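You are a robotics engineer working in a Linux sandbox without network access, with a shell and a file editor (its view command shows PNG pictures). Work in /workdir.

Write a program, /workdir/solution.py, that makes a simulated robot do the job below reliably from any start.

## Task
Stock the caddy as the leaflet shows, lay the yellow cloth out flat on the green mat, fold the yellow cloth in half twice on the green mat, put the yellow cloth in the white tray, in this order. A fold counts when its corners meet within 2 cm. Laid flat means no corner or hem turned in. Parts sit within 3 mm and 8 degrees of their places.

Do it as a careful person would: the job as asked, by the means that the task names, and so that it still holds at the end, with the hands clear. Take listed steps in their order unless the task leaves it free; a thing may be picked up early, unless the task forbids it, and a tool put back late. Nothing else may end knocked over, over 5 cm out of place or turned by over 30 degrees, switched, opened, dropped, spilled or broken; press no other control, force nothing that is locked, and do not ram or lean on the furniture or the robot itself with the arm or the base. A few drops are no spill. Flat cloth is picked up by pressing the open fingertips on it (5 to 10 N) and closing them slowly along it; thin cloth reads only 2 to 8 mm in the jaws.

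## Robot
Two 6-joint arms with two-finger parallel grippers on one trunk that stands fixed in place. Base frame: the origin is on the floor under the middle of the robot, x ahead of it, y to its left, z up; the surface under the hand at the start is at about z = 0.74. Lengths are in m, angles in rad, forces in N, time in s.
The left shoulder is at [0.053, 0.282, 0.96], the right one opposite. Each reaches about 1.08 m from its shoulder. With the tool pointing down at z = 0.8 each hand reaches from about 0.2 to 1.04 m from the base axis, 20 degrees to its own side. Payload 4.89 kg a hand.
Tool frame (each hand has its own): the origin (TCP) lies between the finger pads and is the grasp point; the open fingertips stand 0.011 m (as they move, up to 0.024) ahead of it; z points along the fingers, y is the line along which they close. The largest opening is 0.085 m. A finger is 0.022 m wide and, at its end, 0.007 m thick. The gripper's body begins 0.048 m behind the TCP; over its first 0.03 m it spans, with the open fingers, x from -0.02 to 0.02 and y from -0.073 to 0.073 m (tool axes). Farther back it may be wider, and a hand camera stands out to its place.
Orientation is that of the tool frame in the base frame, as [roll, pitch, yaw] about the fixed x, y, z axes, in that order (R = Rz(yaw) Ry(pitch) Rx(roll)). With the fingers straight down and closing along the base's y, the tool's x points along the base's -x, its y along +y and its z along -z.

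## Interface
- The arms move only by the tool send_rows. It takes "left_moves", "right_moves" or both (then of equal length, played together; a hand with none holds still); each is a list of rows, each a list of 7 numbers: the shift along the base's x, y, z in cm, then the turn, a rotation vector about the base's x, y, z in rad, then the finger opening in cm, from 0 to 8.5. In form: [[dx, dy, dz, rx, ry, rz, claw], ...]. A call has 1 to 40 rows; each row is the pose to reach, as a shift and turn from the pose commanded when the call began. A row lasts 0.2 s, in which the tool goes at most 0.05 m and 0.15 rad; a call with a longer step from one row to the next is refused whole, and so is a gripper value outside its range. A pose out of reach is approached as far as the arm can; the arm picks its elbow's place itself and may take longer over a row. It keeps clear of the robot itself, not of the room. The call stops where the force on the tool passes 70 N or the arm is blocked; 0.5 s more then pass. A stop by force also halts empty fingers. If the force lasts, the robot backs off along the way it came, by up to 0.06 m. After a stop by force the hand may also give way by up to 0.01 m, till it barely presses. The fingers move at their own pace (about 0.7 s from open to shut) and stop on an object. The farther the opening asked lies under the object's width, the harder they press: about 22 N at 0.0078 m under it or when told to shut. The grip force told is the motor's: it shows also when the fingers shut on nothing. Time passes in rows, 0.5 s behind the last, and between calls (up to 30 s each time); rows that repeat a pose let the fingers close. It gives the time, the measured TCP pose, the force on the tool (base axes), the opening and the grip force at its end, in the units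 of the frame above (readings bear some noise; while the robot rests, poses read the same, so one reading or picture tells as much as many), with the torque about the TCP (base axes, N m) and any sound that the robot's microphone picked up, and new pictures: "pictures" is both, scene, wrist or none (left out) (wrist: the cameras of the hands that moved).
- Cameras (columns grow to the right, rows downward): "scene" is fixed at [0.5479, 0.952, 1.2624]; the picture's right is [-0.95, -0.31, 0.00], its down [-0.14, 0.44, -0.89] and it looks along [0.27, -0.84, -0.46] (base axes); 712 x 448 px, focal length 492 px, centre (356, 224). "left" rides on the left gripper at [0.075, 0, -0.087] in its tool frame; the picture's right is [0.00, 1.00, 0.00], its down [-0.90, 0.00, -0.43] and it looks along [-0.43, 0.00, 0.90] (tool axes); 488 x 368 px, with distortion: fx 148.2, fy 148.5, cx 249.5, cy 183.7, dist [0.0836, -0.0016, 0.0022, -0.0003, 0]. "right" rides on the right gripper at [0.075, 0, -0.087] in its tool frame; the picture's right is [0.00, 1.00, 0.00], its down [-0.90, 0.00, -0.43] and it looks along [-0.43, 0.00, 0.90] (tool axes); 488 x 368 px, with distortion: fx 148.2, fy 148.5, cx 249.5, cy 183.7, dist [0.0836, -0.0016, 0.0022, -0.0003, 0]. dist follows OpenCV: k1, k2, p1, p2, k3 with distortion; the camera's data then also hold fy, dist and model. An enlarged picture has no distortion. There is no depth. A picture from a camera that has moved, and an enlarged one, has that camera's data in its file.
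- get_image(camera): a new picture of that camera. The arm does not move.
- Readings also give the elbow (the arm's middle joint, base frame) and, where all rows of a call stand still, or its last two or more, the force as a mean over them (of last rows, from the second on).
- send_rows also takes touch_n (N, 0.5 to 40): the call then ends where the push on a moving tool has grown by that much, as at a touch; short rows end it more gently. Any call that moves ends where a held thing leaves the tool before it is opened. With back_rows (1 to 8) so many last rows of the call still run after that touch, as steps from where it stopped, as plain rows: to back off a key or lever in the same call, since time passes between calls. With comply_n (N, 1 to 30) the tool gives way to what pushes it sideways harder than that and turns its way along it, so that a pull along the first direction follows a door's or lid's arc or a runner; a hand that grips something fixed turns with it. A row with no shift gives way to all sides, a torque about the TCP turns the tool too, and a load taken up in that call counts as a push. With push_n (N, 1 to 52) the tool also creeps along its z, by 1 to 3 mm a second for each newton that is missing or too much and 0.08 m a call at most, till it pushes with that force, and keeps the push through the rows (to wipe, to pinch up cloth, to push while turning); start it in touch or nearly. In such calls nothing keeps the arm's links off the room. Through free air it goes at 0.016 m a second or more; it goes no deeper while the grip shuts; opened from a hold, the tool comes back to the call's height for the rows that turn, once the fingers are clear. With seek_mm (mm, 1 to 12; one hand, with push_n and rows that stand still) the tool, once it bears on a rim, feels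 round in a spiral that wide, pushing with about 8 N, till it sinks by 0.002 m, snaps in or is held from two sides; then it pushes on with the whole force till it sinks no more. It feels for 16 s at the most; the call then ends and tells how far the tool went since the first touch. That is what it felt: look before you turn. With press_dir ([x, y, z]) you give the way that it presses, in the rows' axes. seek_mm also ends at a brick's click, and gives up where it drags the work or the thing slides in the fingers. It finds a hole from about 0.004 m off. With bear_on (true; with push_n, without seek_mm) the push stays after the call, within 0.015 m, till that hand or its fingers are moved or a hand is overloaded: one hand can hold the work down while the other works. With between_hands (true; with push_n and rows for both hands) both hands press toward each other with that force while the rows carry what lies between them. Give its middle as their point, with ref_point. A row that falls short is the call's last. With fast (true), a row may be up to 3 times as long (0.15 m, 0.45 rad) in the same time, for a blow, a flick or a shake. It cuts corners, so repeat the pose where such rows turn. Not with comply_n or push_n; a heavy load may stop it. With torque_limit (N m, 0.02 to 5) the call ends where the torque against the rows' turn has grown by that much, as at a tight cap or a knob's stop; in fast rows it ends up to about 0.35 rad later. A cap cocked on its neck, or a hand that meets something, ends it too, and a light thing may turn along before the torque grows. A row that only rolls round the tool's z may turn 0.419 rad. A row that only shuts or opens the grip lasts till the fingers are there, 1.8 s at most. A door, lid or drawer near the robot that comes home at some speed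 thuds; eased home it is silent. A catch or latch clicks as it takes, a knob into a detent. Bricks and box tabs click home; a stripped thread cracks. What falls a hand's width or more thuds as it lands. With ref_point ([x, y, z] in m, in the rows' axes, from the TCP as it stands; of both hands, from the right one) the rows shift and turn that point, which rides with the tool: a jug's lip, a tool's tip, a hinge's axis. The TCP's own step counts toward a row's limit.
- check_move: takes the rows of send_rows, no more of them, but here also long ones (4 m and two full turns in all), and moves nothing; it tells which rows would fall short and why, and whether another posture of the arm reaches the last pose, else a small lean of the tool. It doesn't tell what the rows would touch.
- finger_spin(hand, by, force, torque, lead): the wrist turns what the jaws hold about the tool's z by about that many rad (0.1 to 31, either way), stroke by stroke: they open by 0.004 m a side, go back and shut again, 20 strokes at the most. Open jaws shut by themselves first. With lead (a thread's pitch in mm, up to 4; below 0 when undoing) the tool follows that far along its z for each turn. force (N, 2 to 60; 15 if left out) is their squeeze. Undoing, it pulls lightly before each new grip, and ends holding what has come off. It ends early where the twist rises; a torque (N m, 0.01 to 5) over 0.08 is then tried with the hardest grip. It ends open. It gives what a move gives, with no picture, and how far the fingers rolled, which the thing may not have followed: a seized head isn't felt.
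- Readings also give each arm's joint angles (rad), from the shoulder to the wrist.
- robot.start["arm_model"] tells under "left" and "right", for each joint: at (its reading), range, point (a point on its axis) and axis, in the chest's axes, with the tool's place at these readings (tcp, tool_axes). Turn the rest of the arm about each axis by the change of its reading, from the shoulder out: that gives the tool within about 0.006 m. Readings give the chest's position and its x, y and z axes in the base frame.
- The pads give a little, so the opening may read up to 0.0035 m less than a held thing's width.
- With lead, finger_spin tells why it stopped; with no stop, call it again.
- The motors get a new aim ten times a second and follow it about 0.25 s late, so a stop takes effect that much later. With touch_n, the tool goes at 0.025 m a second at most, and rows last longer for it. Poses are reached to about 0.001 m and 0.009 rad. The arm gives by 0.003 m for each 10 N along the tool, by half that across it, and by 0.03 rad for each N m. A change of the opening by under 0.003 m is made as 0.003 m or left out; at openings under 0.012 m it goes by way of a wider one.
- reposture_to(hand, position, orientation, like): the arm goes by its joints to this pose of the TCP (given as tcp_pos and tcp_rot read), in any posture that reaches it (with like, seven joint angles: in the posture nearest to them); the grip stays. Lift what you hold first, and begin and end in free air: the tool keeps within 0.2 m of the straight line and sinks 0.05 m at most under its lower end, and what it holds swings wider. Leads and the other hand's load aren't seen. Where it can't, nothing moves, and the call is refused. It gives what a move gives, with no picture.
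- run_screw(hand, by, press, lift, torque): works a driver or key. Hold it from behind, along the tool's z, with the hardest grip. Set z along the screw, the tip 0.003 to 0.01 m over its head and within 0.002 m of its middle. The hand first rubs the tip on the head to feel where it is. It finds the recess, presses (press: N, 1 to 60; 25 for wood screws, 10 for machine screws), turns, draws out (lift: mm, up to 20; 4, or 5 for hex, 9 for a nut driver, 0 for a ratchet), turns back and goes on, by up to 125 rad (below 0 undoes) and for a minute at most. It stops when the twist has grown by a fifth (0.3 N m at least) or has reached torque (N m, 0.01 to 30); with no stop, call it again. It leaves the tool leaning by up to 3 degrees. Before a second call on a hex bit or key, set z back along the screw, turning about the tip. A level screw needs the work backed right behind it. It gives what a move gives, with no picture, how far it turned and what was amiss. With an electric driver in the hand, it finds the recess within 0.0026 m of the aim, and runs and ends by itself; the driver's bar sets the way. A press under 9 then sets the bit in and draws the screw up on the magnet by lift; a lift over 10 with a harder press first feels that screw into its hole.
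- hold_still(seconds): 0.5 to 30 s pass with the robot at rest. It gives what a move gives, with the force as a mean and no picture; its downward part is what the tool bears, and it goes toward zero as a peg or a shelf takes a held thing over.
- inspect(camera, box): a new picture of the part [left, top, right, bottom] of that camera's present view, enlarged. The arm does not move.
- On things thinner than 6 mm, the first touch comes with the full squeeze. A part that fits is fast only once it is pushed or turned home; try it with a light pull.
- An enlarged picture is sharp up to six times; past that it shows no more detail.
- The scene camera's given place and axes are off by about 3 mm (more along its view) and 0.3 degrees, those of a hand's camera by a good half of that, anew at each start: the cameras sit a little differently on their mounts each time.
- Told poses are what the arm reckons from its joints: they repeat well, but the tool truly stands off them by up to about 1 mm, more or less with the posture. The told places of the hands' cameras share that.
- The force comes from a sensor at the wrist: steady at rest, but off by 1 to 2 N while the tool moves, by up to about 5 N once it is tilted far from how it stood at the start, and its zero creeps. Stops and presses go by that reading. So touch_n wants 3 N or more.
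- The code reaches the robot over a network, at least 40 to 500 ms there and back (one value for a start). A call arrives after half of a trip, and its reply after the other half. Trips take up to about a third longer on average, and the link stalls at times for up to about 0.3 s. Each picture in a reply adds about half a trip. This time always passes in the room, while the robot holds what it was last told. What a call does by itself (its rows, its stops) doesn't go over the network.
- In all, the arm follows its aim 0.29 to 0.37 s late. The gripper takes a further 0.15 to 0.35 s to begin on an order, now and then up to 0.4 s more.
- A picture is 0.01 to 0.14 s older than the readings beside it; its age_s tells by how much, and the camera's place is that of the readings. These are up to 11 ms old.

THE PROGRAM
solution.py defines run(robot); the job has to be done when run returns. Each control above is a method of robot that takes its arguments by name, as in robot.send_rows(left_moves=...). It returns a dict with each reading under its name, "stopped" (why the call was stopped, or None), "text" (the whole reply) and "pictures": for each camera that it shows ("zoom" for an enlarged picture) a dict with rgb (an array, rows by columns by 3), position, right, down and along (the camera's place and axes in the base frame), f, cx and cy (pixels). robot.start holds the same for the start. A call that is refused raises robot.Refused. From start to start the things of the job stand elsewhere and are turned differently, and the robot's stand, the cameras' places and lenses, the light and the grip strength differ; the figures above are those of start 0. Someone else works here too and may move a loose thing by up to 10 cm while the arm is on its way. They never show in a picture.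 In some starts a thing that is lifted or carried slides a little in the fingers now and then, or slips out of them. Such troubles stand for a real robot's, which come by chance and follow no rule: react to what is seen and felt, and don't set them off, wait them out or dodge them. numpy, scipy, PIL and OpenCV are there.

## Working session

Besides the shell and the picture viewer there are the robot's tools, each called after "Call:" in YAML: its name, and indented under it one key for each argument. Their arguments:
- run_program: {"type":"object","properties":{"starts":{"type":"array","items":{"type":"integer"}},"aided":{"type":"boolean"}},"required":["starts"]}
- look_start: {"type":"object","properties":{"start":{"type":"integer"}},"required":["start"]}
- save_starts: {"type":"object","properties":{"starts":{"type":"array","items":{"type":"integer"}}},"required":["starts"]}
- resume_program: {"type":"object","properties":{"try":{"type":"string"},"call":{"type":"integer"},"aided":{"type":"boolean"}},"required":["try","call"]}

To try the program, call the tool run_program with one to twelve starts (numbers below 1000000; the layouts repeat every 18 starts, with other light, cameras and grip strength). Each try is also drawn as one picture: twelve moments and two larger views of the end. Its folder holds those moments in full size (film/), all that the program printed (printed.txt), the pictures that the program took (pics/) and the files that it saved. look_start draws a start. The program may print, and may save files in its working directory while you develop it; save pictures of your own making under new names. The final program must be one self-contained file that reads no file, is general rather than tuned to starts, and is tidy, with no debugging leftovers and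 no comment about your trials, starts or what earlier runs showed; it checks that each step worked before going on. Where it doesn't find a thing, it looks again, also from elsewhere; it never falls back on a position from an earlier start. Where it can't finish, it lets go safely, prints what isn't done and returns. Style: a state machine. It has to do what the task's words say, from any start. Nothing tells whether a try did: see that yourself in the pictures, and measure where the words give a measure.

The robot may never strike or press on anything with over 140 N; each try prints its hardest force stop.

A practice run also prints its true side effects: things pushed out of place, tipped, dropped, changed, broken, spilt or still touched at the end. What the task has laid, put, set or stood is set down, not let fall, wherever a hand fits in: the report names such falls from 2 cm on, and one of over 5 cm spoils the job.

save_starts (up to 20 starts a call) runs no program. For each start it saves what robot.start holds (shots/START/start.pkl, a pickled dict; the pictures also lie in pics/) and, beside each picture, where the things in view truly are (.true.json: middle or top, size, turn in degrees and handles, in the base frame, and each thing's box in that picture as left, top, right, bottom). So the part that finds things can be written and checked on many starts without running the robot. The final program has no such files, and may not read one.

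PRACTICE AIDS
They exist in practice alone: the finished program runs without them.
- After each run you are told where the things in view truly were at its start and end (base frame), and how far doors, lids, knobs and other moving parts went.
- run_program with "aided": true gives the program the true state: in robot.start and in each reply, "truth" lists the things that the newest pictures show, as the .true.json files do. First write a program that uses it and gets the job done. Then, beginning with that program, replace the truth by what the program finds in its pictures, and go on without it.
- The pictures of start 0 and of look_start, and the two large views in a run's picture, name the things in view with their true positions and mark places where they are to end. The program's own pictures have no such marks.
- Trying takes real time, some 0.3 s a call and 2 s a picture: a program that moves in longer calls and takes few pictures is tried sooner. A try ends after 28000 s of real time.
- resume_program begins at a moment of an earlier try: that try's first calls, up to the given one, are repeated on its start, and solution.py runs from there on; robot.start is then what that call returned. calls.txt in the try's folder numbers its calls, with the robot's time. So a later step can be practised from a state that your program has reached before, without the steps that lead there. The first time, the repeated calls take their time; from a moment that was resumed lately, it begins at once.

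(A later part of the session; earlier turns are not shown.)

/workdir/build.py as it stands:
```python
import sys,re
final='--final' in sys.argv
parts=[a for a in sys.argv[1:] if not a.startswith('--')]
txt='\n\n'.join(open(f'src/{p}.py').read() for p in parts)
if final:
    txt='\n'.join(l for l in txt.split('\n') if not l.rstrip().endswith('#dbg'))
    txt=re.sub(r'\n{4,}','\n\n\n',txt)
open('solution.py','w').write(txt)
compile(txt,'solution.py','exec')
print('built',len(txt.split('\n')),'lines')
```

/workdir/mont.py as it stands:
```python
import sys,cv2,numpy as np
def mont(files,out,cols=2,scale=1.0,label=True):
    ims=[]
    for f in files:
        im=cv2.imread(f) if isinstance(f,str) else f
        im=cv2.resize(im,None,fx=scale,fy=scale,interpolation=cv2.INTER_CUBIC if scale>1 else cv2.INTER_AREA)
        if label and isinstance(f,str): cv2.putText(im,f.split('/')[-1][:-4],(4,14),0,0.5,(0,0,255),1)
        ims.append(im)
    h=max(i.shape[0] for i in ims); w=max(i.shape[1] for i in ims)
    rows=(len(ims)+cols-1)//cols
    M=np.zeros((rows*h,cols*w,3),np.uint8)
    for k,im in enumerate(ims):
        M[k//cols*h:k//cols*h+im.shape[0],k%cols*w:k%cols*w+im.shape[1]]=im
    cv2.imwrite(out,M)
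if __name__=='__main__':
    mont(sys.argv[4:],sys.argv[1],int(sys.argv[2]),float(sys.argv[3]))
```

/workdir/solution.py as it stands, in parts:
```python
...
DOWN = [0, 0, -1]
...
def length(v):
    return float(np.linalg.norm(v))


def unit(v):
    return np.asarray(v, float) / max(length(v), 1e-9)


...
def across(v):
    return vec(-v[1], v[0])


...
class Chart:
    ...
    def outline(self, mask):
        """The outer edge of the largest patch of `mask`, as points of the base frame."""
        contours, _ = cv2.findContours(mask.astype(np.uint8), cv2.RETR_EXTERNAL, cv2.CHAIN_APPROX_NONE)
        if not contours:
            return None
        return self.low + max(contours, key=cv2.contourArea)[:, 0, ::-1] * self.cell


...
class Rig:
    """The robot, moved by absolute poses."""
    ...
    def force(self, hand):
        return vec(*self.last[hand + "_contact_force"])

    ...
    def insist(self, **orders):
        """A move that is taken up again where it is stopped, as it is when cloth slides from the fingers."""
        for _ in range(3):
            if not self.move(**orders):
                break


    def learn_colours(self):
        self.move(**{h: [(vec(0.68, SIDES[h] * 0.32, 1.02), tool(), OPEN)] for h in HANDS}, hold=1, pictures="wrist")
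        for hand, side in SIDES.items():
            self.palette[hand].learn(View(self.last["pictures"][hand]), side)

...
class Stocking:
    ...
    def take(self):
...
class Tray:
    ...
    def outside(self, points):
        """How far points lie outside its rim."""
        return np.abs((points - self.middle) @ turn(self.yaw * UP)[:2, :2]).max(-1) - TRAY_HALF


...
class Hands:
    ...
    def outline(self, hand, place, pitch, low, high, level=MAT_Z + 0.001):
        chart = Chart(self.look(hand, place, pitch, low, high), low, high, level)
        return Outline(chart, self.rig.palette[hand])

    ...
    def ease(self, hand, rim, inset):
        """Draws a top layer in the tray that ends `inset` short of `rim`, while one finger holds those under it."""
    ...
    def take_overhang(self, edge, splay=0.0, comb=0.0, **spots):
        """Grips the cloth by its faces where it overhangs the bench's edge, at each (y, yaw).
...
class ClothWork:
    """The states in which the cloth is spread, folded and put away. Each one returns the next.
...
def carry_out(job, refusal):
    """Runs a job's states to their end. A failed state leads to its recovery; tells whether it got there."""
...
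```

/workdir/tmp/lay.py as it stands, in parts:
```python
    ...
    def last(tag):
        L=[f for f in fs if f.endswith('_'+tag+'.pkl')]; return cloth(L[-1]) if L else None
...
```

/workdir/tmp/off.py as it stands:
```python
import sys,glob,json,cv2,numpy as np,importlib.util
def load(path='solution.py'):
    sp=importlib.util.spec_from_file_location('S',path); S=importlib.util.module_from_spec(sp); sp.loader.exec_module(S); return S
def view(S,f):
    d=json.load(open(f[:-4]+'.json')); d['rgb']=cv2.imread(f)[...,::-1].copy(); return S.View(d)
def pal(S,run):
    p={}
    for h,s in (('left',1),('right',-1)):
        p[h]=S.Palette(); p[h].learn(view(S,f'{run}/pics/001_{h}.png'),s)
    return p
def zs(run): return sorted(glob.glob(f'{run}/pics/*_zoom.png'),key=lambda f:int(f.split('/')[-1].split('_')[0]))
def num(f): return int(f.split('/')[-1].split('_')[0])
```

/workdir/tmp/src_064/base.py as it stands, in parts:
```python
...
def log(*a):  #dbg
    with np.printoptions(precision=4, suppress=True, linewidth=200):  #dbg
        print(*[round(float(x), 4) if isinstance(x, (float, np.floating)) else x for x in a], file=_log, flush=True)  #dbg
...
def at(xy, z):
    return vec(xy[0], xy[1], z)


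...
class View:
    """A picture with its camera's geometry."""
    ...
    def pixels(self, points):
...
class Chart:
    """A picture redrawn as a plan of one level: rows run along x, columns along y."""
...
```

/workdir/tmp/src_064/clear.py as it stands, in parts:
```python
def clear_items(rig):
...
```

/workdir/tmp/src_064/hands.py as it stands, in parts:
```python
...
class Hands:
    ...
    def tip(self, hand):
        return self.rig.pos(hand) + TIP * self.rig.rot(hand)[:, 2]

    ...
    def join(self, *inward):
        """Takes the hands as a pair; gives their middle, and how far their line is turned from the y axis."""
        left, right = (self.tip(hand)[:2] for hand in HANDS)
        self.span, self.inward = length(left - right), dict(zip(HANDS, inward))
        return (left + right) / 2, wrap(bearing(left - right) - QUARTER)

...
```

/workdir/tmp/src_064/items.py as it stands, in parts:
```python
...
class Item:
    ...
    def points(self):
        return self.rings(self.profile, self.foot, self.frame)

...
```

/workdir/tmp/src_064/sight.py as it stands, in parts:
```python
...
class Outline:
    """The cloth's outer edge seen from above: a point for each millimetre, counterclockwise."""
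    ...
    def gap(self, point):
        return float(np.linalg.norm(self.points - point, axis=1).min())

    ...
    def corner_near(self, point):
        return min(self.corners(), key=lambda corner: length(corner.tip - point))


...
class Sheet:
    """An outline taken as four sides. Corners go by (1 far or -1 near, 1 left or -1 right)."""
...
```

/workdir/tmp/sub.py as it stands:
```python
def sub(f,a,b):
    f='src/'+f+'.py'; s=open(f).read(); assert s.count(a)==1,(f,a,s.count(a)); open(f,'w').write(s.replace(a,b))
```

View /workdir/tmp/m.png

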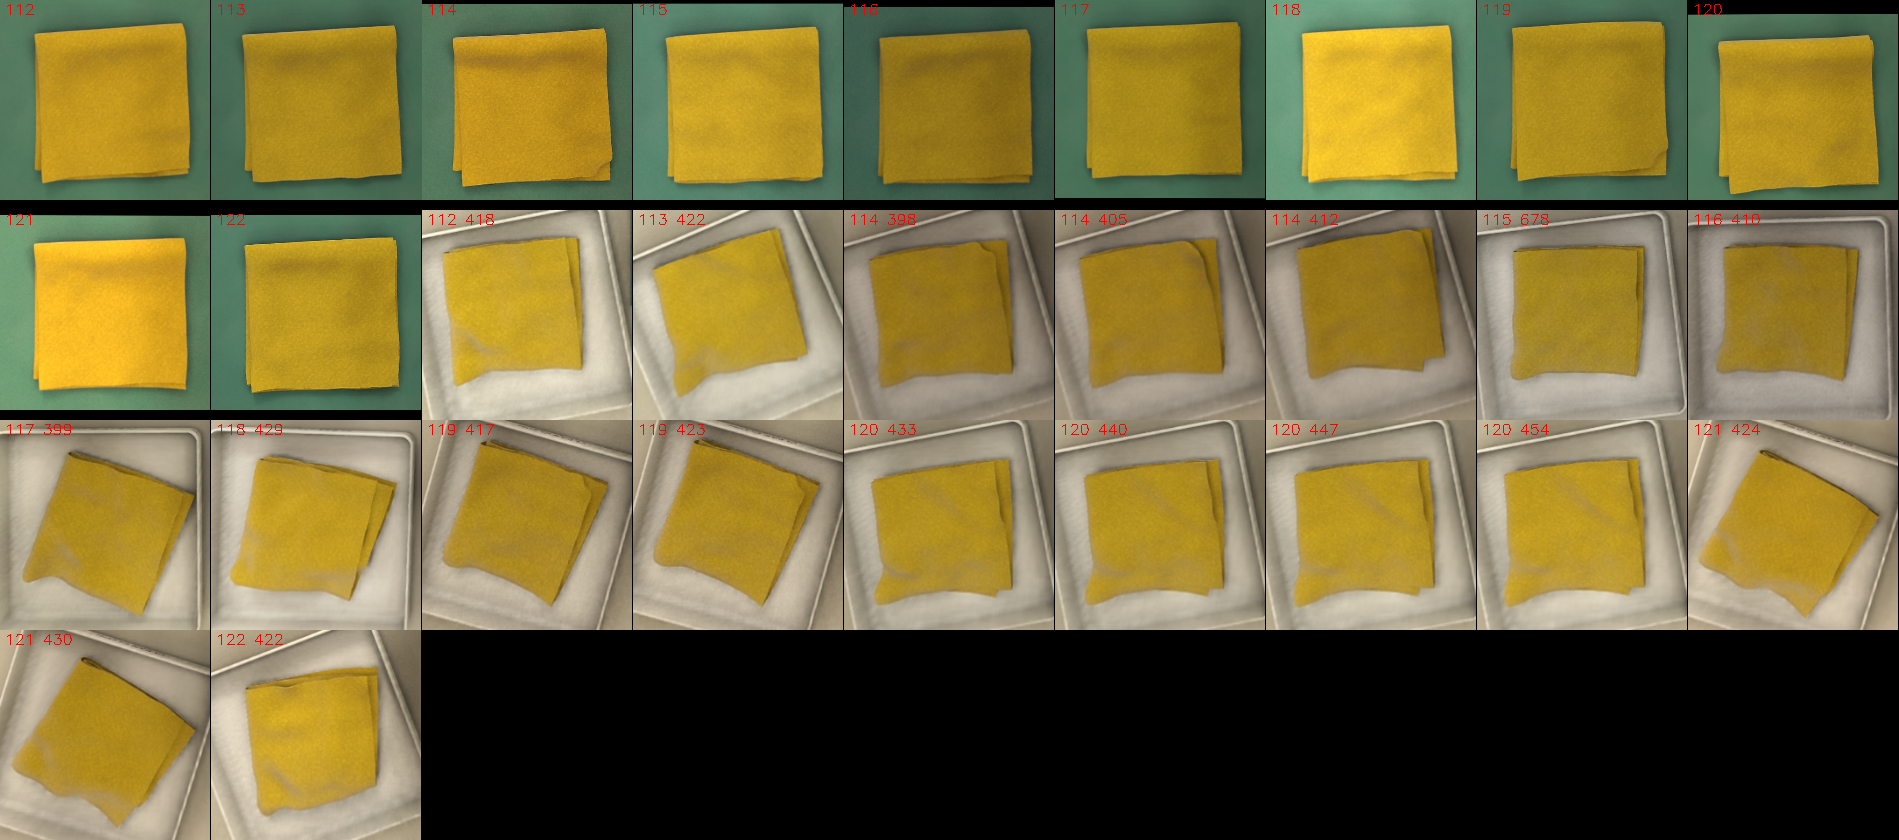

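```bash
cd /workdir && for s in $(seq 100 111); do echo "$s: $(grep -E '^(FAIL|STATE (pick_up|check_tray))' runs/053_start$s/log.txt | sed 's/STATE //; s/FAIL /!/' | tr '\n' ';' | cut -c1-700)"; done; for s in $(seq 100 111); do grep "STATE fold_once" -A14 runs/053_start$s/log.txt | grep -E "^  #" | sed -n '3p;4p;5p;6p' | sed -E 's/l:\[[^]]*, ([0-9.]+)\]/l \1/; s/r:\[[^]]*, ([0-9.]+)\]/r \1/; s/t=[0-9.]+//; s/ g[0-9.]+//g' | head -1 | sed "s/^/$s/"; done; grep -h "STATE fold_once" -A16 runs/053_start1*/log.txt | grep -B1 "SPAN" | grep "#" | sed -E 's/l:\[[^]]*\]//; s/r:\[[^]]*\]//'
```

```text
100: pick_up 332.7;!first_corner the cloth hangs bunched;pick_up 401.0;!second_corner the cloth slipped from the left hand;pick_up 677.4;check_tray 1120.1;
101: pick_up 254.7;check_tray 626.7;
102: !put the lens brush doesn't go into its pocket;pick_up 354.1;check_tray 680.4;!check_tray the folds have come apart;pick_up 694.9;!first_corner the cloth hangs bunched;pick_up 778.5;!pick_up the pinch raised no ridge;pick_up 819.0;!check_flat a corner is turned in;pick_up 1049.8;!fold_twice stopped in row 3 (right hand): the force on the tool passed its limit at 70 N (the readings are from after the stop); the commanded pose is now the measured one;pick_up 1356.0;
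103: pick_up 284.3;check_tray 634.3;
104: pick_up 254.1;check_tray 581.6;
105: !take the inspection loupe has moved;pick_up 289.5;!check_folds the corners of the second fold don't meet;pick_up 593.8;check_tray 941.6;
106: pick_up 262.2;!fold_twice the corners of the first fold don't meet;pick_up 535.3;check_tray 905.4;!check_tray the folds have come apart;pick_up 920.7;check_tray 1281.8;
107: pick_up 245.5;!first_corner the cloth hangs bunched;pick_up 312.8;check_tray 713.9;
108: pick_up 269.3;!check_flat the cloth doesn't lie as it should;pick_up 528.6;!second_corner the second corner doesn't trail open;pick_up 718.1;!check_flat the cloth doesn't lie as it should;pick_up 980.6;!second_corner the second corner doesn't trail open;pick_up 1138.0;!check_flat a corner is turned in;pick_up 1392.4;
109: pick_up 274.8;check_tray 691.8;!check_tray the folds have come apart;pick_up 707.1;!first_corner the cloth doesn't show;pick_up 764.3;!first_corner the cloth doesn't show;pick_up 821.2;!first_corner the cloth doesn't show;pick_up 877.7;!first_corner the cloth doesn't show;pick_up 935.8;!check_flat a corner is turned in;pick_up 1197.2;!check_flat a corner is turned in;pick_up 1438.8;
110: !put stopped in row 5 (left hand): the held thing left the tool; the commanded pose is now the measured one;pick_up 403.5;!fold_twice the corners are curled up in the jaws;pick_up 764.7;check_tray 1253.2;
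111: !put stopped in row 9 (left hand): the held thing left the tool; the commanded pose is now the measured one;!put stopped in row 8 (left hand): the held thing left the tool; the commanded pose is now the measured one;pick_up 490.7;check_tray 820.7;!check_tray the folds have come apart;pick_up 835.9;check_tray 1189.3;
100  #487  l 0.7658 F[-2.1, 0.4, 9.6] w0.0444 r 0.7659 F[0.0, -0.6, 4.5] w0.0447
101  #323  l 0.7655 F[0.0, 0.3, 1.6] w0.0444 r 0.7649 F[-2.0, -0.8, 9.6] w0.0448
102  #316  l 0.7653 F[-0.5, -1.3, 9.9] w0.0444 r 0.7656 F[-0.6, -0.4, 4.5] w0.044
103  #299  l 0.7653 F[-0.9, 0.4, 8.5] w0.0439 r 0.7653 F[-1.5, -0.6, 8.7] w0.0444
104  #287  l 0.7645 F[-1.8, 1.3, 9.0] w0.0445 r 0.7668 F[0.9, 0.1, 2.3] w0.0445
105  #337  l 0.7645 F[-2.9, 1.1, 12.0] w0.0448 r 0.7682 F[-1.0, -0.4, 1.5] w0.0441
106  #314  l 0.766 F[-2.2, 1.4, 8.0] w0.0445 r 0.7652 F[-1.8, -0.2, 7.5] w0.044
107  #372  l 0.7652 F[-4.0, 1.9, 12.3] w0.0432 r 0.7649 F[-0.2, -0.5, 7.0] w0.0444
109  #339  l 0.765 F[-2.7, 0.9, 10.4] w0.0452 r 0.766 F[-1.2, -0.5, 8.6] w0.0445
110  #346  l 0.7656 F[-1.2, 0.4, 9.3] w0.0442 r 0.7656 F[-1.1, -1.8, 10.9] w0.0445
111  #397  l 0.7652 F[-2.8, 2.4, 9.5] w0.0448 r 0.765 F[-1.7, 0.0, 10.2] w0.0451
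  #495 t=993.5  F[-0.4, -6.2, 0.4] w0.0023 g26.6  F[0.3, 7.0, 0.4] w0.0023 g26.8
  #330 t=508.4  F[0.4, -3.5, 0.7] w0.0022 g43.9  F[0.1, 2.9, -0.1] w0.0022 g44.6
  #323 t=568.9  F[0.2, -4.3, -0.2] w0.0024 g40.8  F[0.5, 3.9, 0.7] w0.0024 g37.1
  #763 t=1291.3  F[0.0, -3.3, -0.1] w0.0024 g34.2  F[1.2, 3.4, 1.4] w0.002 g38.2
  #306 t=522.3  F[-0.4, -4.0, 0.2] w0.0024 g23.7  F[-0.4, 3.6, 0.2] w0.0024 g22.7
  #294 t=471.1  F[-0.1, -3.0, 0.1] w0.0023 g33.7  F[1.0, 3.4, 1.0] w0.0023 g33.3
  #344 t=530.1  F[0.1, -3.1, -0.1] w0.0025 g36.7  F[0.0, 2.9, 0.7] w0.0025 g36.0
  #560 t=836.9  F[-0.1, -3.0, 0.0] w0.0025 g36.9  F[-0.7, 3.3, 1.0] w0.0025 g36.6
  #321 t=505.5  F[0.0, -2.6, -0.2] w0.0025 g24.9  F[-0.6, 3.5, 0.1] w0.0025 g28.1
  #507 t=794.0  F[-0.5, -3.8, -0.4] w0.0025 g31.0  F[-0.5, 4.6, 0.0] w0.0025 g27.6
  #723 t=1173.9  F[-0.3, -2.5, -0.3] w0.0025 g23.3  F[-0.3, 3.3, -0.4] w0.0025 g24.2
  #379 t=603.4  F[0.1, -3.8, -0.4] w0.0023 g19.7  F[0.6, 2.5, 0.8] w0.0023 g19.8
  #346 t=570.1  F[-0.4, -3.9, -0.6] w0.0025 g23.0  F[-0.4, 4.0, -0.4] w0.0025 g27.9
  #353 t=688.4  F[0.6, -2.9, 0.3] w0.0026 g36.6  F[1.0, 1.6, -0.5] w0.0026 g37.0
  #575 t=1116.4  F[0.5, -3.3, 0.8] w0.0026 g36.6  F[0.6, 2.0, 0.4] w0.0026 g36.7
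  #404 t=712.3  F[-1.3, -2.7, 0.2] w0.0022 g36.7  F[0.3, 5.0, 0.7] w0.0022 g36.8
  #625 t=1082.8  F[-1.1, -4.9, -0.1] w0.0022 g37.3  F[0.3, 7.7, 0.6] w0.0022 g35.9
```

```bash
cd /workdir && cat tmp/nth.py | head -30; ls runs/053_start105/*.pkl | sed -n '60,110p' | xargs -n1 basename | tr '\n' ' '; grep -n "pkl" src/*.py | grep -v "^src/\(exp\|cl[345v]\|base0\)" | cut -c1-330
```

```text
# nth.py run width cols starts tag:n,tag:n : n-th picture of each tag
import sys,glob,pickle,cv2,numpy as np
sys.path.insert(0,'.')
from mont import mont
run,W,cols=sys.argv[1],int(sys.argv[2]),int(sys.argv[3]); ims=[]
tags=[t.split(':') for t in sys.argv[5].split(',')]
for s in sys.argv[4].split(','):
    fs=sorted(glob.glob(f'runs/{run}_start{s}/z*.pkl'),key=lambda f:int(f.split('/')[-1][1:].split('_')[0])); tg=[f.split('/')[-1].split('_',1)[1][:-4] for f in fs]
    for t,n in tags:
        L=[f for f,g in zip(fs,tg) if g==t]
        try: f=L[int(n)]
        except IndexError: ims.append(np.zeros((int(W*0.762),W,3),np.uint8)); continue
        im=pickle.load(open(f,'rb'))['pic']['rgb'][:,:,::-1].copy()
        if im.shape[1]>500: im=im[:,62:650]
        im=cv2.resize(im,(W,int(W*0.762)),interpolation=cv2.INTER_AREA)
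        cv2.putText(im,f"{s} {f.split('/')[-1][1:-4]}",(3,14),0,0.45,(0,0,255),1); ims.append(im)
mont(ims,'tmp/m.png',cols,1.0)
z193_trailleft.pkl z196_trailleft.pkl z199_trailleft.pkl z202_trailleft.pkl z205_under.pkl z209_grip.pkl z224_hangCP.pkl z229_trailright.pkl z232_trailright.pkl z235_trailright.pkl z238_trailright.pkl z241_trailright.pkl z244_trailright.pkl z247_trailright.pkl z250_trailright.pkl z253_under.pkl z257_grip.pkl z270_hangright.pkl z275_trailleft.pkl z278_trailleft.pkl z281_trailleft.pkl z284_trailleft.pkl z287_trailleft.pkl z290_trailleft.pkl z293_trailleft.pkl z296_trailleft.pkl z299_trailleft.pkl z302_trailleft.pkl z305_under.pkl z309_grip.pkl z323_hangleft.pkl z326_laid.pkl z327_laid.pkl z332_.pkl z334_flat.pkl z353_.pkl z355_fold1.pkl z359_under.pkl z360_under.pkl z364_grip.pkl z365_grip.pkl z376_.pkl z378_fold2.pkl z379_fail.pkl z385_seek.pkl z387_heap.pkl z398_trailleft.pkl z401_trailleft.pkl z404_trailleft.pkl z407_trailleft.pkl z410_trailleft.pkl src/base.py:322:        pickle.dump(dict(pic=reply["pictures"]["zoom"], truth=self.truth, camera=hand, error=self.error[hand], last={k: v for k, v in self.last.items() if k not in ("pictures", "truth")}), open(f"z{self.calls:03d}_{tag}.pkl", "wb"))  #dbg
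```

```bash
cd /workdir && cat > tmp/an5.py <<'E'
import sys,pickle; sys.path.insert(0,'/workdir/tmp'); sys.path.insert(0,'/workdir')
from off import *
import mont
S=load(); ims=[]
def rnd(o,i,n):
    p=o.points; N=len(p); best=9
    for j in range(i-6,i+7):
        a,b=p[(j+n)%N]-p[j%N],p[(j-n)%N]-p[j%N]; best=min(best,np.arccos(a@b/np.linalg.norm(a)/np.linalg.norm(b)))
    return best
def V(f): return S.View(pickle.load(open(f,'rb'))['pic'])
for s in range(100,112):
    run=f'runs/053_start{s}'; P=pal(S,run)
    fs=sorted(glob.glob(f'{run}/z*.pkl'),key=lambda f:int(f.split('/')[-1][1:].split('_')[0])); tg=[f.split('/')[-1].split('_',1)[1][:-4] for f in fs]
    for k,t in enumerate(tg):
        if t!='laid' or tg[k-1]=='laid': continue
        kf=next((j for j in range(k,len(tg)) if tg[j]=='flat'),None)
        if kf is None: continue
        v2=V(fs[kf]); mx=round((v2.position[0]+0.116-0.82)/0.05)*0.05+0.82; edge=mx-0.2255; my=v2.position[1]
        out=[]; crops=[]
        def crop(v,p,r):
            uv=v.pixels(S.at(p,S.MAT_Z)).astype(int); im=cv2.copyMakeBorder(v.rgb[...,::-1],r,r,r,r,0)
            return cv2.resize(im[max(uv[1],0):max(uv[1],0)+2*r,max(uv[0],0):max(uv[0],0)+2*r],(120,120),interpolation=cv2.INTER_CUBIC)
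        try:
            o2=S.Outline(S.Chart(v2,(mx-0.19,my-0.19),(mx+0.19,my+0.19),S.MAT_Z+0.001),P['left']); sh=S.Sheet(o2)
            for tag,h,key in (('trailright','right',(-1,-1)),('trailleft','left',(-1,1))):
                j=max(j for j in range(k) if tg[j]==tag); v=V(fs[j]); y=v.position[1]
                o=S.Outline(S.Chart(v,(edge-0.13,y-0.2),(edge+0.1,y+0.2),S.MAT_Z+0.001),P[h]); tip=o.points[o.points[:,0].argmin()]; c=o.corner_near(tip)
                out.append('o%.0f r%.2f a%.2f b%.1f -> gap %.1f/%.2f'%((edge-tip[0])*1e3,rnd(o,c.index,8),c.angle,c.blunt*1e3,sh.gap[key]*1e3,sh.angle[key]))
                crops+=[crop(v,tip+(0.02,0),55),crop(v2,sh.corner[key]+(0.01,-0.01*key[1]),35)]
        except Exception as e: print(s,k,e); continue
        print(s,fs[k].split('/')[-1][:5],' || '.join(out))
        im=np.hstack(crops).copy(); cv2.putText(im,f'{s} {fs[k].split("/")[-1][1:5]}',(4,14),0,0.5,(0,0,255),1); ims.append(im)
mont.mont(ims,'tmp/m.png',4,1.0)
E
python3 tmp/an5.py
```

```text
100 z476_ o48 r1.72 a1.36 b2.2 -> gap 0.9/1.52 || o35 r1.62 a1.65 b0.4 -> gap 1.4/1.65
101 z312_ o47 r1.81 a1.40 b2.4 -> gap 0.2/1.54 || o47 r2.20 a1.35 b5.7 -> gap 3.0/1.58
102 z305_ o45 r1.79 a1.27 b3.1 -> gap 1.2/1.50 || o45 r2.35 a1.58 b5.1 -> gap 6.5/1.64
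102 z583_ o45 r2.39 a1.77 b3.2 -> gap 7.8/2.17 || o44 r1.81 a1.40 b2.8 -> gap 2.3/1.59
102 z745_ o43 r2.01 a1.50 b2.9 -> gap 1.0/1.59 || o44 r2.08 a1.44 b4.0 -> gap 1.5/1.61
103 z288_ o45 r1.81 a1.34 b3.1 -> gap 0.5/1.53 || o33 r1.93 a1.37 b3.6 -> gap 3.3/1.61
104 z276_ o44 r1.59 a1.20 b3.1 -> gap 0.5/1.57 || o41 r1.71 a1.36 b2.3 -> gap 0.3/1.50
105 z326_ o45 r1.83 a1.44 b2.3 -> gap 0.6/1.56 || o34 r2.30 a1.82 b2.7 -> gap 7.1/1.62
105 z542_ o44 r1.92 a1.50 b2.3 -> gap 0.4/1.66 || o48 r1.66 a1.42 b1.8 -> gap 3.3/1.60
106 z303_ o42 r1.75 a1.37 b2.1 -> gap 0.7/1.56 || o41 r2.54 a1.69 b4.7 -> gap 5.6/1.66
106 z489_ o46 r1.94 a1.53 b2.8 -> gap 1.4/1.52 || o45 r2.17 a1.46 b4.5 -> gap 4.0/1.68
106 z705_ o44 r2.07 a1.41 b4.2 -> gap 0.1/1.58 || o43 r1.83 a1.26 b4.2 -> gap 2.0/1.49
107 z361_ o43 r1.80 a1.39 b2.5 -> gap 0.2/1.54 || o45 r2.52 a1.55 b5.5 -> gap 4.4/1.71
108 z285_ o46 r1.84 a1.33 b3.2 -> gap 3.5/1.52 || o46 r1.92 a1.42 b3.0 -> gap 0.8/1.61
108 z570_ o45 r1.89 a1.45 b2.6 -> gap 0.3/1.61 || o44 r1.80 a1.24 b4.0 -> gap 4.0/1.59
108 z854_ o46 r1.93 a1.62 b1.9 -> gap 1.7/1.59 || o44 r1.89 a1.35 b3.4 -> gap 6.7/1.57
109 z328_ o48 r1.86 a1.39 b2.6 -> gap 1.5/1.48 || o41 r2.70 a1.65 b6.1 -> gap 6.0/1.69
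109 z655_ o48 r1.93 a1.50 b2.5 -> gap 1.5/1.48 || o48 r2.18 a1.49 b4.3 -> gap 3.3/1.66
109 z797_ o46 r1.72 a1.32 b2.6 -> gap 1.2/1.55 || o38 r2.52 a1.72 b4.8 -> gap 3.9/1.64
110 z335_ o47 r1.84 a1.55 b1.7 -> gap 1.7/1.48 || o46 r2.56 a1.64 b5.4 -> gap 5.3/1.62
110 z557_ o44 r1.77 a1.38 b2.5 -> gap 1.5/1.58 || o45 r2.30 a1.59 b4.1 -> gap 2.0/1.56
111 z386_ o45 r1.82 a1.68 b0.6 -> gap 1.4/1.57 || o48 r2.40 a1.60 b4.8 -> gap 3.8/1.60
111 z606_ o32 r1.86 a1.20 b4.5 -> gap 1.9/1.55 || o44 r2.56 a1.67 b5.2 -> gap 4.1/1.66
```

View /workdir/tmp/m.png

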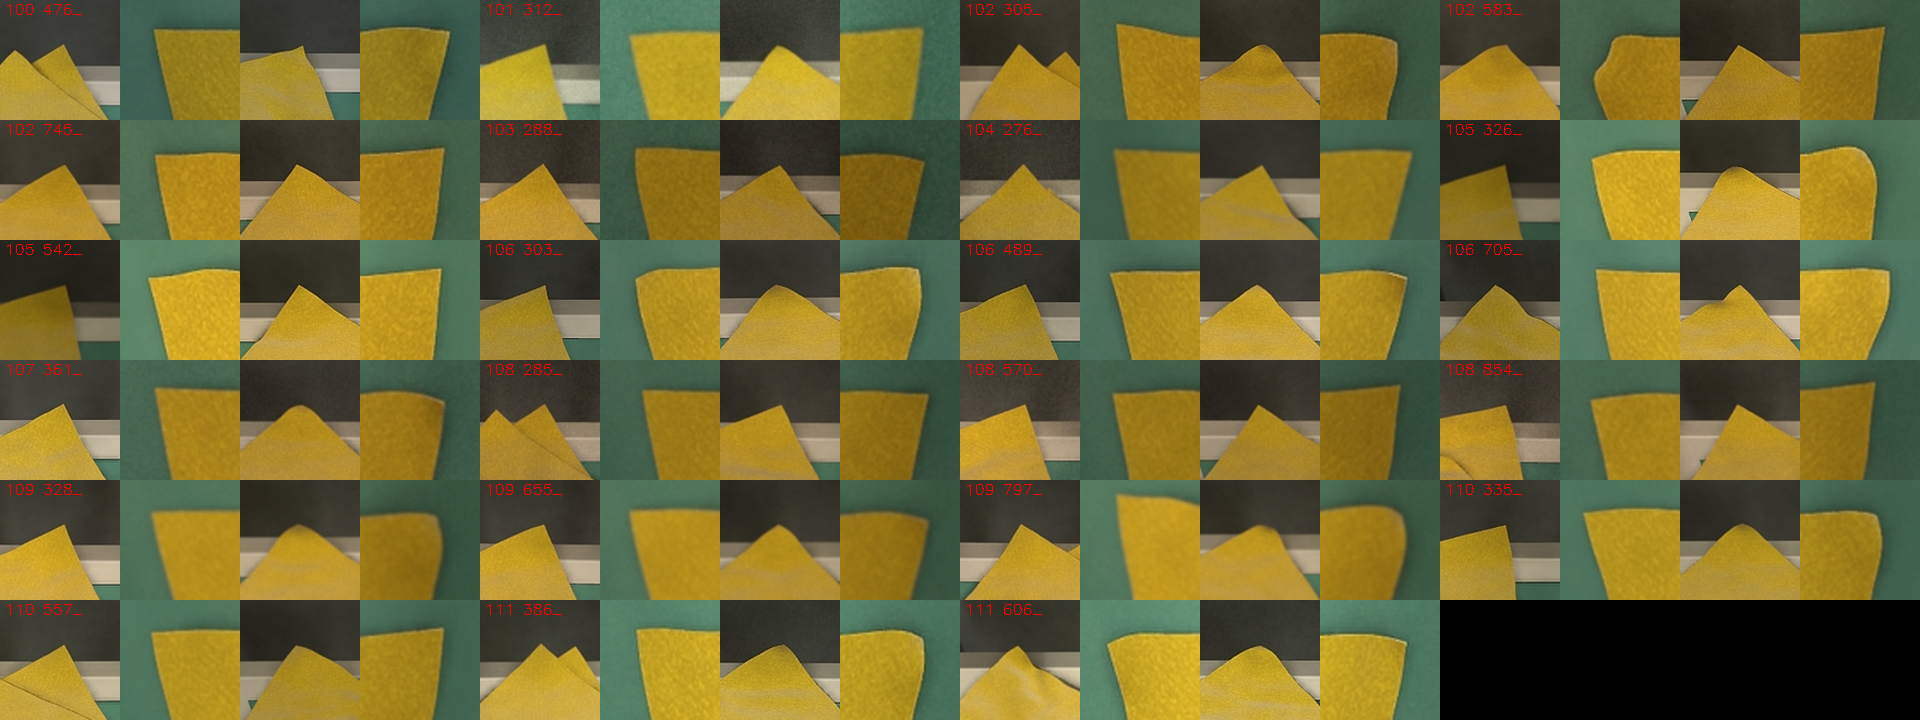

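```bash
cd /workdir && cat tmp/sub.py; cat src/exp24.py | head -40; grep -n "def scrape" -A8 src/hands.py; grep -n "def corners" -A8 src/sight.py; grep -n "^class Corner" -A12 src/sight.py; grep -n "ready = square" -B6 -A32 src/cloth.py; grep -n "def even_corners" -A22 src/cloth.py; grep -n "#dbg" src/base.py | cut -c1-260
```

```text
def sub(f,a,b):
    f='src/'+f+'.py'; s=open(f).read(); assert s.count(a)==1,(f,a,s.count(a)); open(f,'w').write(s.replace(a,b))


def run(robot):
    rig = Rig(robot)
    job = ClothWork(rig)
    rig.learn_colours(); clear_items(rig)
    try:
        print(carry_out(job, robot.Refused))
    except Exception as e:
        import traceback; log(traceback.format_exc()); print(repr(e)[:200])
81:    def scrape(self, hands, openings, force):
82-        """Presses the fingertips down and closes them along what they bear on, from one opening to the next."""
83-        for stage, opening in enumerate(openings):
84-            rows = [(None, None, opening)] * (2 if stage else 5)
85-            self.rig.insist(**{hand: rows for hand in hands}, grip_step=0.009, push_n=force, press_dir=DOWN)
86-
87-    def pinch(self, **spots):
88-        """Presses open fingertips on the cloth at each (place, yaw) and closes them, which raises a ridge."""
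89-        opening, ways = 0.044, {}
118:    def corners(self):
119-        ahead, behind = (np.roll(self.points, shift, 0) - self.points for shift in (-15, 15))
120-        sine = ahead[:, 0] * behind[:, 1] - ahead[:, 1] * behind[:, 0]
121-        angle = np.arctan2(sine, (ahead * behind).sum(1)) % (2 * math.pi)
122-        sharpest = (angle == ndimage.minimum_filter1d(angle, 31, mode="wrap")) & (angle <= max(2.4, angle.min()))
123-        return [Corner(self, index) for index in np.flatnonzero(sharpest)]
124-
125-    def corner_near(self, point):
126-        return min(self.corners(), key=lambda corner: length(corner.tip - point))
129:class Corner:
130-    """A point of an outline. Its flaw tells how unlike a true corner of the cloth it is."""
131-
132-    def __init__(self, outline, index):
133-        (p, a, rough_a), (q, b, rough_b) = (outline.line(index, way, 5, 32) for way in (1, -1))
134-        self.index = index
135-        self.angle = math.acos(np.clip(a @ b, -1, 1))
136-        self.tip = crossing(p, a, q, b) if math.sin(self.angle) > 0.3 else outline.points[index]
137-        self.blunt = outline.gap(self.tip)
138-        self.flaw = abs(self.angle - QUARTER) / 0.15 + self.blunt / 0.0015 + (rough_a + rough_b) / 0.0006
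139-    def __repr__(s): return f"C({s.tip.round(3)} a{math.degrees(s.angle):.0f} b{s.blunt*1000:.1f} f{s.flaw:.1f})"  #dbg
140-
141-
113-            low, high = (self.edge - 0.13, y - 0.18), (self.edge + 0.1, y + 0.18)
114-            outline = hands.outline(taker, place, 0.35, low, high)
115-            tip = outline.points[outline.points[:, 0].argmin()]
116-            overhang, y = self.edge - tip[0], tip[1]
117-            corner = outline.corner_near(tip)
118-            square = 1.12 < corner.angle < 1.95 and corner.blunt < 0.006 and abs(corner.tip[0] - tip[0]) < 0.01
119:            ready = square and 0.022 < self.edge - corner.tip[0] < 0.053
120-            log('overhang', overhang, y, corner)  #dbg
121-            if overhang > (0.046 if ready else 0.022):      # a tip that droops looks blunt until it is drawn up
122-                pull(max(0.6 * (overhang - 0.04), 0.006 if ready else 0.009))
123-            elif square and not (ready or dragged) and overhang > -0.035:
124-                dragged, shift = True, vec(overhang - 0.038, 0)
125-                band = outline.points[abs(outline.points[:, 0] - tip[0] - 0.05) < 0.002]
126-                hands.go(**{holder: [(hands.tip(holder) + at(shift, 0), self.rig.rot(holder))]}, step=0.02)
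127-                hands.drag(taker, (band.min(0) + band.max(0)) / 2, shift)
128-            else:
129-                break
130-        distance, y = length((corner.tip if ready else tip) - hands.tip(holder)[:2]), corner.tip[1]
131-        log('CORNER', corner, distance)  #dbg
132-        if distance < least - 0.025:
133-            raise Failure("the cloth hangs bunched")
134-        if ready and (distance < least or side * (y - hands.tip(holder)[1]) < -0.085):
135-            return False
136-        if ready:
137-            self.slant[taker] = abs(bearing(hands.tip(holder)[:2] - corner.tip))
138-            log('SLANT', self.slant[taker])  #dbg
139-            body = outline.points[outline.points[:, 0] < self.edge - 0.006, 1].mean()
140-            hands.take_overhang(self.edge, comb=max(overhang - 0.034, 0),
141-                                **{taker: (y + np.clip(body - y, -0.006, 0.006), QUARTER)})
142-            if self.rig.width(taker) < hands.DOUBLED:
143-                return True
144-            hands.release(taker)
145-        pull(0.05)          # the bench's edge opens a tip that is turned under
146-        return False
147-
148-    def first_corner(self):
149-        """Trails the hanging cloth over the bench's edge, where the left hand takes its last corner."""
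150-        hands = self.hands
151-        start = vec(self.edge - 0.06, 0.1)
387:    def even_corners(self):
388-        """Towing draws the top layer back from the open corner. That shows from the side, and is eased out again."""
389-        hands, tray = self.hands, self.find_tray()
390-        aside = at(tray.middle + (0.11, 0) + 0.2 * heading(max(tray.yaw, 0.1) + 2.25), 0.93)
391-        for strokes_left in (4, 3, 2, 1, 0):
392-            outline = hands.outline("right", aside, 0.35, tray.middle - 0.14, tray.middle + 0.14, TRAY_Z + 0.004)
393-            sheet = Sheet(outline, tray.yaw)
394-            tip, shortfall, (inset, sideways) = sheet.corner[-1, 1], sheet.shortfall(-1, 1), sheet.insets(-1, 1)
395-            truth(self.rig, 'even'); log('EVEN', sheet, shortfall)  #dbg
396-            room = length(inset) > 0.011 and tray.outside(tip) < -0.014     # for a finger on the lower layers
397-            if not (strokes_left and room and 0.0135 < shortfall < 0.03):
398-                break
399-            inward = across(unit(inset)) * np.sign(across(inset) @ (sheet.middle - tip))
400-            hands.ease("right", tip - sideways + 0.014 * inward, inset)
401-        if shortfall > MEETING:
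402-            raise Failure("the corners have come apart")
403-        return self.check_tray
404-
405-    def check_tray(self):
406-        """The cloth has to lie inside the rim, and still folded."""
407-        hands, middle = self.hands, self.tray.middle
408-        outline = hands.outline("right", at(middle - (0.09, 0), 0.95), 0.35, middle - 0.16, middle + 0.16, RIM_Z)
409-        truth(self.rig, 'tray'); log('INTRAY', self.tray.outside(outline.points).max())  #dbg
10:import pickle, time  #dbg
28:_log = open("log.txt", "w")  #dbg
29:def log(*a):  #dbg
30:    with np.printoptions(precision=4, suppress=True, linewidth=200):  #dbg
31:        print(*[round(float(x), 4) if isinstance(x, (float, np.floating)) else x for x in a], file=_log, flush=True)  #dbg
209:        for h in HANDS:  #dbg
210:            try: self.palette[h].learn(self.lens[h], SIDES[h])  #dbg
211:            except Exception: pass  #dbg
212:        self.calls, self.truth = 0, robot.start.get("truth")  #dbg
286:            self.note(ways)  #dbg
297:    def note(self, hands):  #dbg
298:        self.calls += 1; L = self.last  #dbg
299:        extra = [l[:150] for l in L["text"].split("\n") if not l.startswith(("left_", "right_", "chest", "time", "left joints", "right joints"))]  #dbg
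300:        log(f"  #{self.calls} t={L['time']}", *[f"{h[0]}:{L[h+'_tcp_pos']} F{L[h+'_contact_force']} w{L[h+'_grip_width']} g{L[h+'_finger_force']}" for h in hands], *extra)  #dbg
321:        self.calls += 1; self.truth = reply.get("truth"); tag = getattr(self, 'state', '')  #dbg
322:        pickle.dump(dict(pic=reply["pictures"]["zoom"], truth=self.truth, camera=hand, error=self.error[hand], last={k: v for k, v in self.last.items() if k not in ("pictures", "truth")}), open(f"z{self.calls:03d}_{tag}.pkl", "wb"))  #dbg
323:        log(f"  #{self.calls} zoom {hand} {tag}")  #dbg
333:def true_thing(rig, name):  #dbg
334:    return next((t for t in rig.truth or [] if t["name"] == name), None)  #dbg
```

```bash
cd /workdir && python3 - <<'E'
import sys; sys.path.insert(0,'tmp')
from sub import sub
sub('hands','''        for stage, opening in enumerate(openings):
            rows = [(None, None, opening)] * (2 if stage else 5)
            self.rig.insist(**{hand: rows for hand in hands}, grip_step=0.009, push_n=force, press_dir=DOWN)
''','''        def press(opening, count):
            rows = [(None, None, opening)] * count
            self.rig.insist(**{hand: rows for hand in hands}, grip_step=0.009, push_n=force, press_dir=DOWN)

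        for _ in range(3):
            press(openings[0], 5)
            log('TORQUE', [self.rig.last[h + '_torque'] for h in hands], [self.rig.last[h + '_tcp_rot'] for h in hands])  #dbg
            if all(self.rig.force(hand)[2] > 0.7 * force for hand in hands):
                break
        for opening in openings[1:]:
            press(opening, 2)
''')
sub('sight','''    def corners(self):
        ahead, behind = (np.roll(self.points, shift, 0) - self.points for shift in (-15, 15))
        sine = ahead[:, 0] * behind[:, 1] - ahead[:, 1] * behind[:, 0]
        angle = np.arctan2(sine, (ahead * behind).sum(1)) % (2 * math.pi)
''','''    def angles(self, arm):
        """The inner angle at each point, between the points that lie `arm` mm before and after it."""
        ahead, behind = (np.roll(self.points, shift, 0) - self.points for shift in (-arm, arm))
        sine = ahead[:, 0] * behind[:, 1] - ahead[:, 1] * behind[:, 0]
        return np.arctan2(sine, (ahead * behind).sum(1)) % (2 * math.pi)

    def corners(self):
        angle = self.angles(15)
''')
sub('sight','''        self.blunt = outline.gap(self.tip)
        self.flaw''','''        self.blunt = outline.gap(self.tip)
        self.droops = outline.angles(8).take(range(index - 6, index + 7), mode="wrap").min() > 2.0
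        self.r8 = outline.angles(8).take(range(index - 6, index + 7), mode="wrap").min()  #dbg
        self.flaw''')
sub('sight','''f{s.flaw:.1f})"  #dbg''','''f{s.flaw:.1f} r{s.r8:.2f})"  #dbg''')
sub('cloth','''            if overhang > (0.046 if ready else 0.022):      # a tip that droops looks blunt until it is drawn up
''','''            most = 0.032 if corner.droops else 0.046        # the jaws would fold a drooping tip under
            if overhang > (most if ready else 0.022):
''')
sub('cloth','''            hands.take_overhang(self.edge, comb=max(overhang - 0.034, 0),
''','''            hands.take_overhang(self.edge, comb=max(overhang - (0.026 if corner.droops else 0.034), 0),
''')
sub('cloth','''        for strokes_left in (4, 3, 2, 1, 0):
''','''        for allowed in (*np.linspace(0.0135, 0.0185, 6), math.inf):
''')
sub('cloth','''            room = length(inset) > 0.011 and tray.outside(tip) < -0.014     # for a finger on the lower layers
            if not (strokes_left and room and 0.0135 < shortfall < 0.03):
                break
            inward = across(unit(inset)) * np.sign(across(inset) @ (sheet.middle - tip))
            hands.ease("right", tip - sideways + 0.014 * inward, inset)
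''','''            if not (allowed < shortfall < 0.036 and length(inset) > 0.011):
                break
            inward = across(unit(inset)) * np.sign(across(inset) @ (sheet.middle - tip))
            rims = [tip - sideways + run * inward for run in (0.014, 0.024, 0.034)]
            rim = next((rim for rim in rims if tray.outside(rim) < -0.01), None)       # with room for a finger
            if rim is None:
                break
            hands.ease("right", rim, inset)
''')
sub('cloth','(-0.0085 - flap, 0.005)        # the top','(-0.0065 - flap, 0.002)        # the top')
E
cat src/clear.py; cat > src/exp32.py <<'E'


def run(robot):
    global PATIENCE
    PATIENCE = 170
    rig = Rig(robot)
    job = ClothWork(rig)
    rig.learn_colours(); clear_items(rig)
    try:
        print(carry_out(job, robot.Refused))
    except Exception as e:
        import traceback; log(traceback.format_exc()); print(repr(e)[:200])
E
grep -n "def clear_items" -A3 runs/037_start4/solution.py | head; grep -n "^class\|^def" runs/037_start4/solution.py | tr '\n' ' ' | cut -c1-1500; grep -m3 "STATE" runs/037_start4/log.txt
```

```text
def clear_items(rig):
    rig.move(left=[(vec(0.7, 0.2, 1.1), tool(), OPEN)])
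    rig.zoom('left', box_points((0.5, -0.3), (1.1, 0.7), 0.74))
    T = {t['name']: t for t in rig.robot.start['truth']}; T.update({t['name']: t for t in rig.truth})
    my = T['green mat']['top'][1]; mx = T['green mat']['top'][0]
    things = [t for n, t in T.items() if n.split()[-1] in ('blower', 'dropper', 'tube', 'loupe', 'pack', 'tub', 'brush')]
    P = lambda t: np.array(t.get('middle') or t.get('centre'))
    k = 0
    for t in sorted(things, key=lambda t: -P(t)[2]):
        p = P(t)
        if p[1] > my + 0.31: continue
        others = np.array([P(o)[:2] for o in things if o is not t and not o.get('gone')])
        yaw = max(np.arange(-1.5, 1.6, 0.25), key=lambda y: min(np.linalg.norm(others - (p[:2] + s * d * across(heading(y))), axis=1).min() for s in (1, -1) for d in (0.04, 0.06)))
        z = max(p[2] + 0.005, 2 * p[2] - 0.74 - 0.04); goal = vec(mx - 0.17 + 0.09 * (k % 3), my + 0.72 + 0.1 * (k // 3)); k += 1; t['gone'] = True
        rig.move(left=[(at(p, 0.95), tool(yaw), 0.075), (at(p, z), None, None), (None, None, 0)], hold=1)
        rig.move(left=[(at(p, z + 0.14), None, None), (at(goal, z + 0.14), tool(), None), (at(goal, z + 0.002), None, None), (None, None, 0.075), (at(goal, 0.95), None, None)])
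    rig.move(left=[(vec(0.7, 0.2, 1.05), tool(), OPEN)])
22:def log(*a):  #dbg 25:class Failure(Exception): 31:def vec(*values): 35:def at(xy, z): 39:def length(v): 43:def unit(v): 47:def heading(angle): 51:def bearing(v): 55:def across(v): 59:def wrap(angle, period=2 * math.pi): 63:def turn(rotvec): 67:def turn_between(a, b): 71:def box_points(low, high, *levels): 75:def plan_grid(low, high, z, cell): 80:def tool(yaw=0.0, pitch=0.0): 85:def leaned(rot, toward, angle): 90:def resting_place(hand): 94:def fingertip(opening): 99:def finger_hull(opening): 108:def hand_hull(opening): 122:class View: 168:class Chart: 186:class Rig: 310:def true_thing(rig, name):  #dbg 318:class Palette: 362:class Item: 538:def cleaning_set(): 565:class Caddy: 649:def find_mat(view, palette): 665:class Tray: 695:def fit_line(points): 703:def crossing(p, a, q, b): 707:class Outline: 739:class Corner: 752:class Sheet: 778:class Hands: 935:def truth(rig, tag=None):  #dbg 944:class ClothWork: 1337:def carry_out(job, refusal, patience): 1355:def run(robot): 1367:def run(robot): 
STATE begin 1.6
STATE pick_up 10.7
STATE first_corner 29.7
```

```bash
cd /workdir && python3 build.py base colour items stock sight hands cloth main --final && python3 -m pyflakes solution.py 2>/dev/null | head; awk 'length>120' solution.py | head -3; python3 build.py base colour sight hands cloth main clear exp32 && python3 - <<'E'
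import sys; sys.path.insert(0,'tmp')
from off import *
S=load(); run='runs/064_start119'; P=pal(S,run)
for n in (279,322):
    v=view(S,f'{run}/pics/{n}_zoom.png'); y=v.position[1]; edge=0.5945
    o=S.Outline(S.Chart(v,(edge-0.13,y-0.2),(edge+0.1,y+0.2),S.MAT_Z+0.001),P['left']); c=o.corner_near(o.points[o.points[:,0].argmin()]); print(c,c.droops)
E
```

```text
built 1845 lines
built 1283 lines
C([0.551 0.055] a81 b2.1 f3.0 r1.81) False
C([ 0.547 -0.116] a99 b5.1 f7.1 r2.54) True
```

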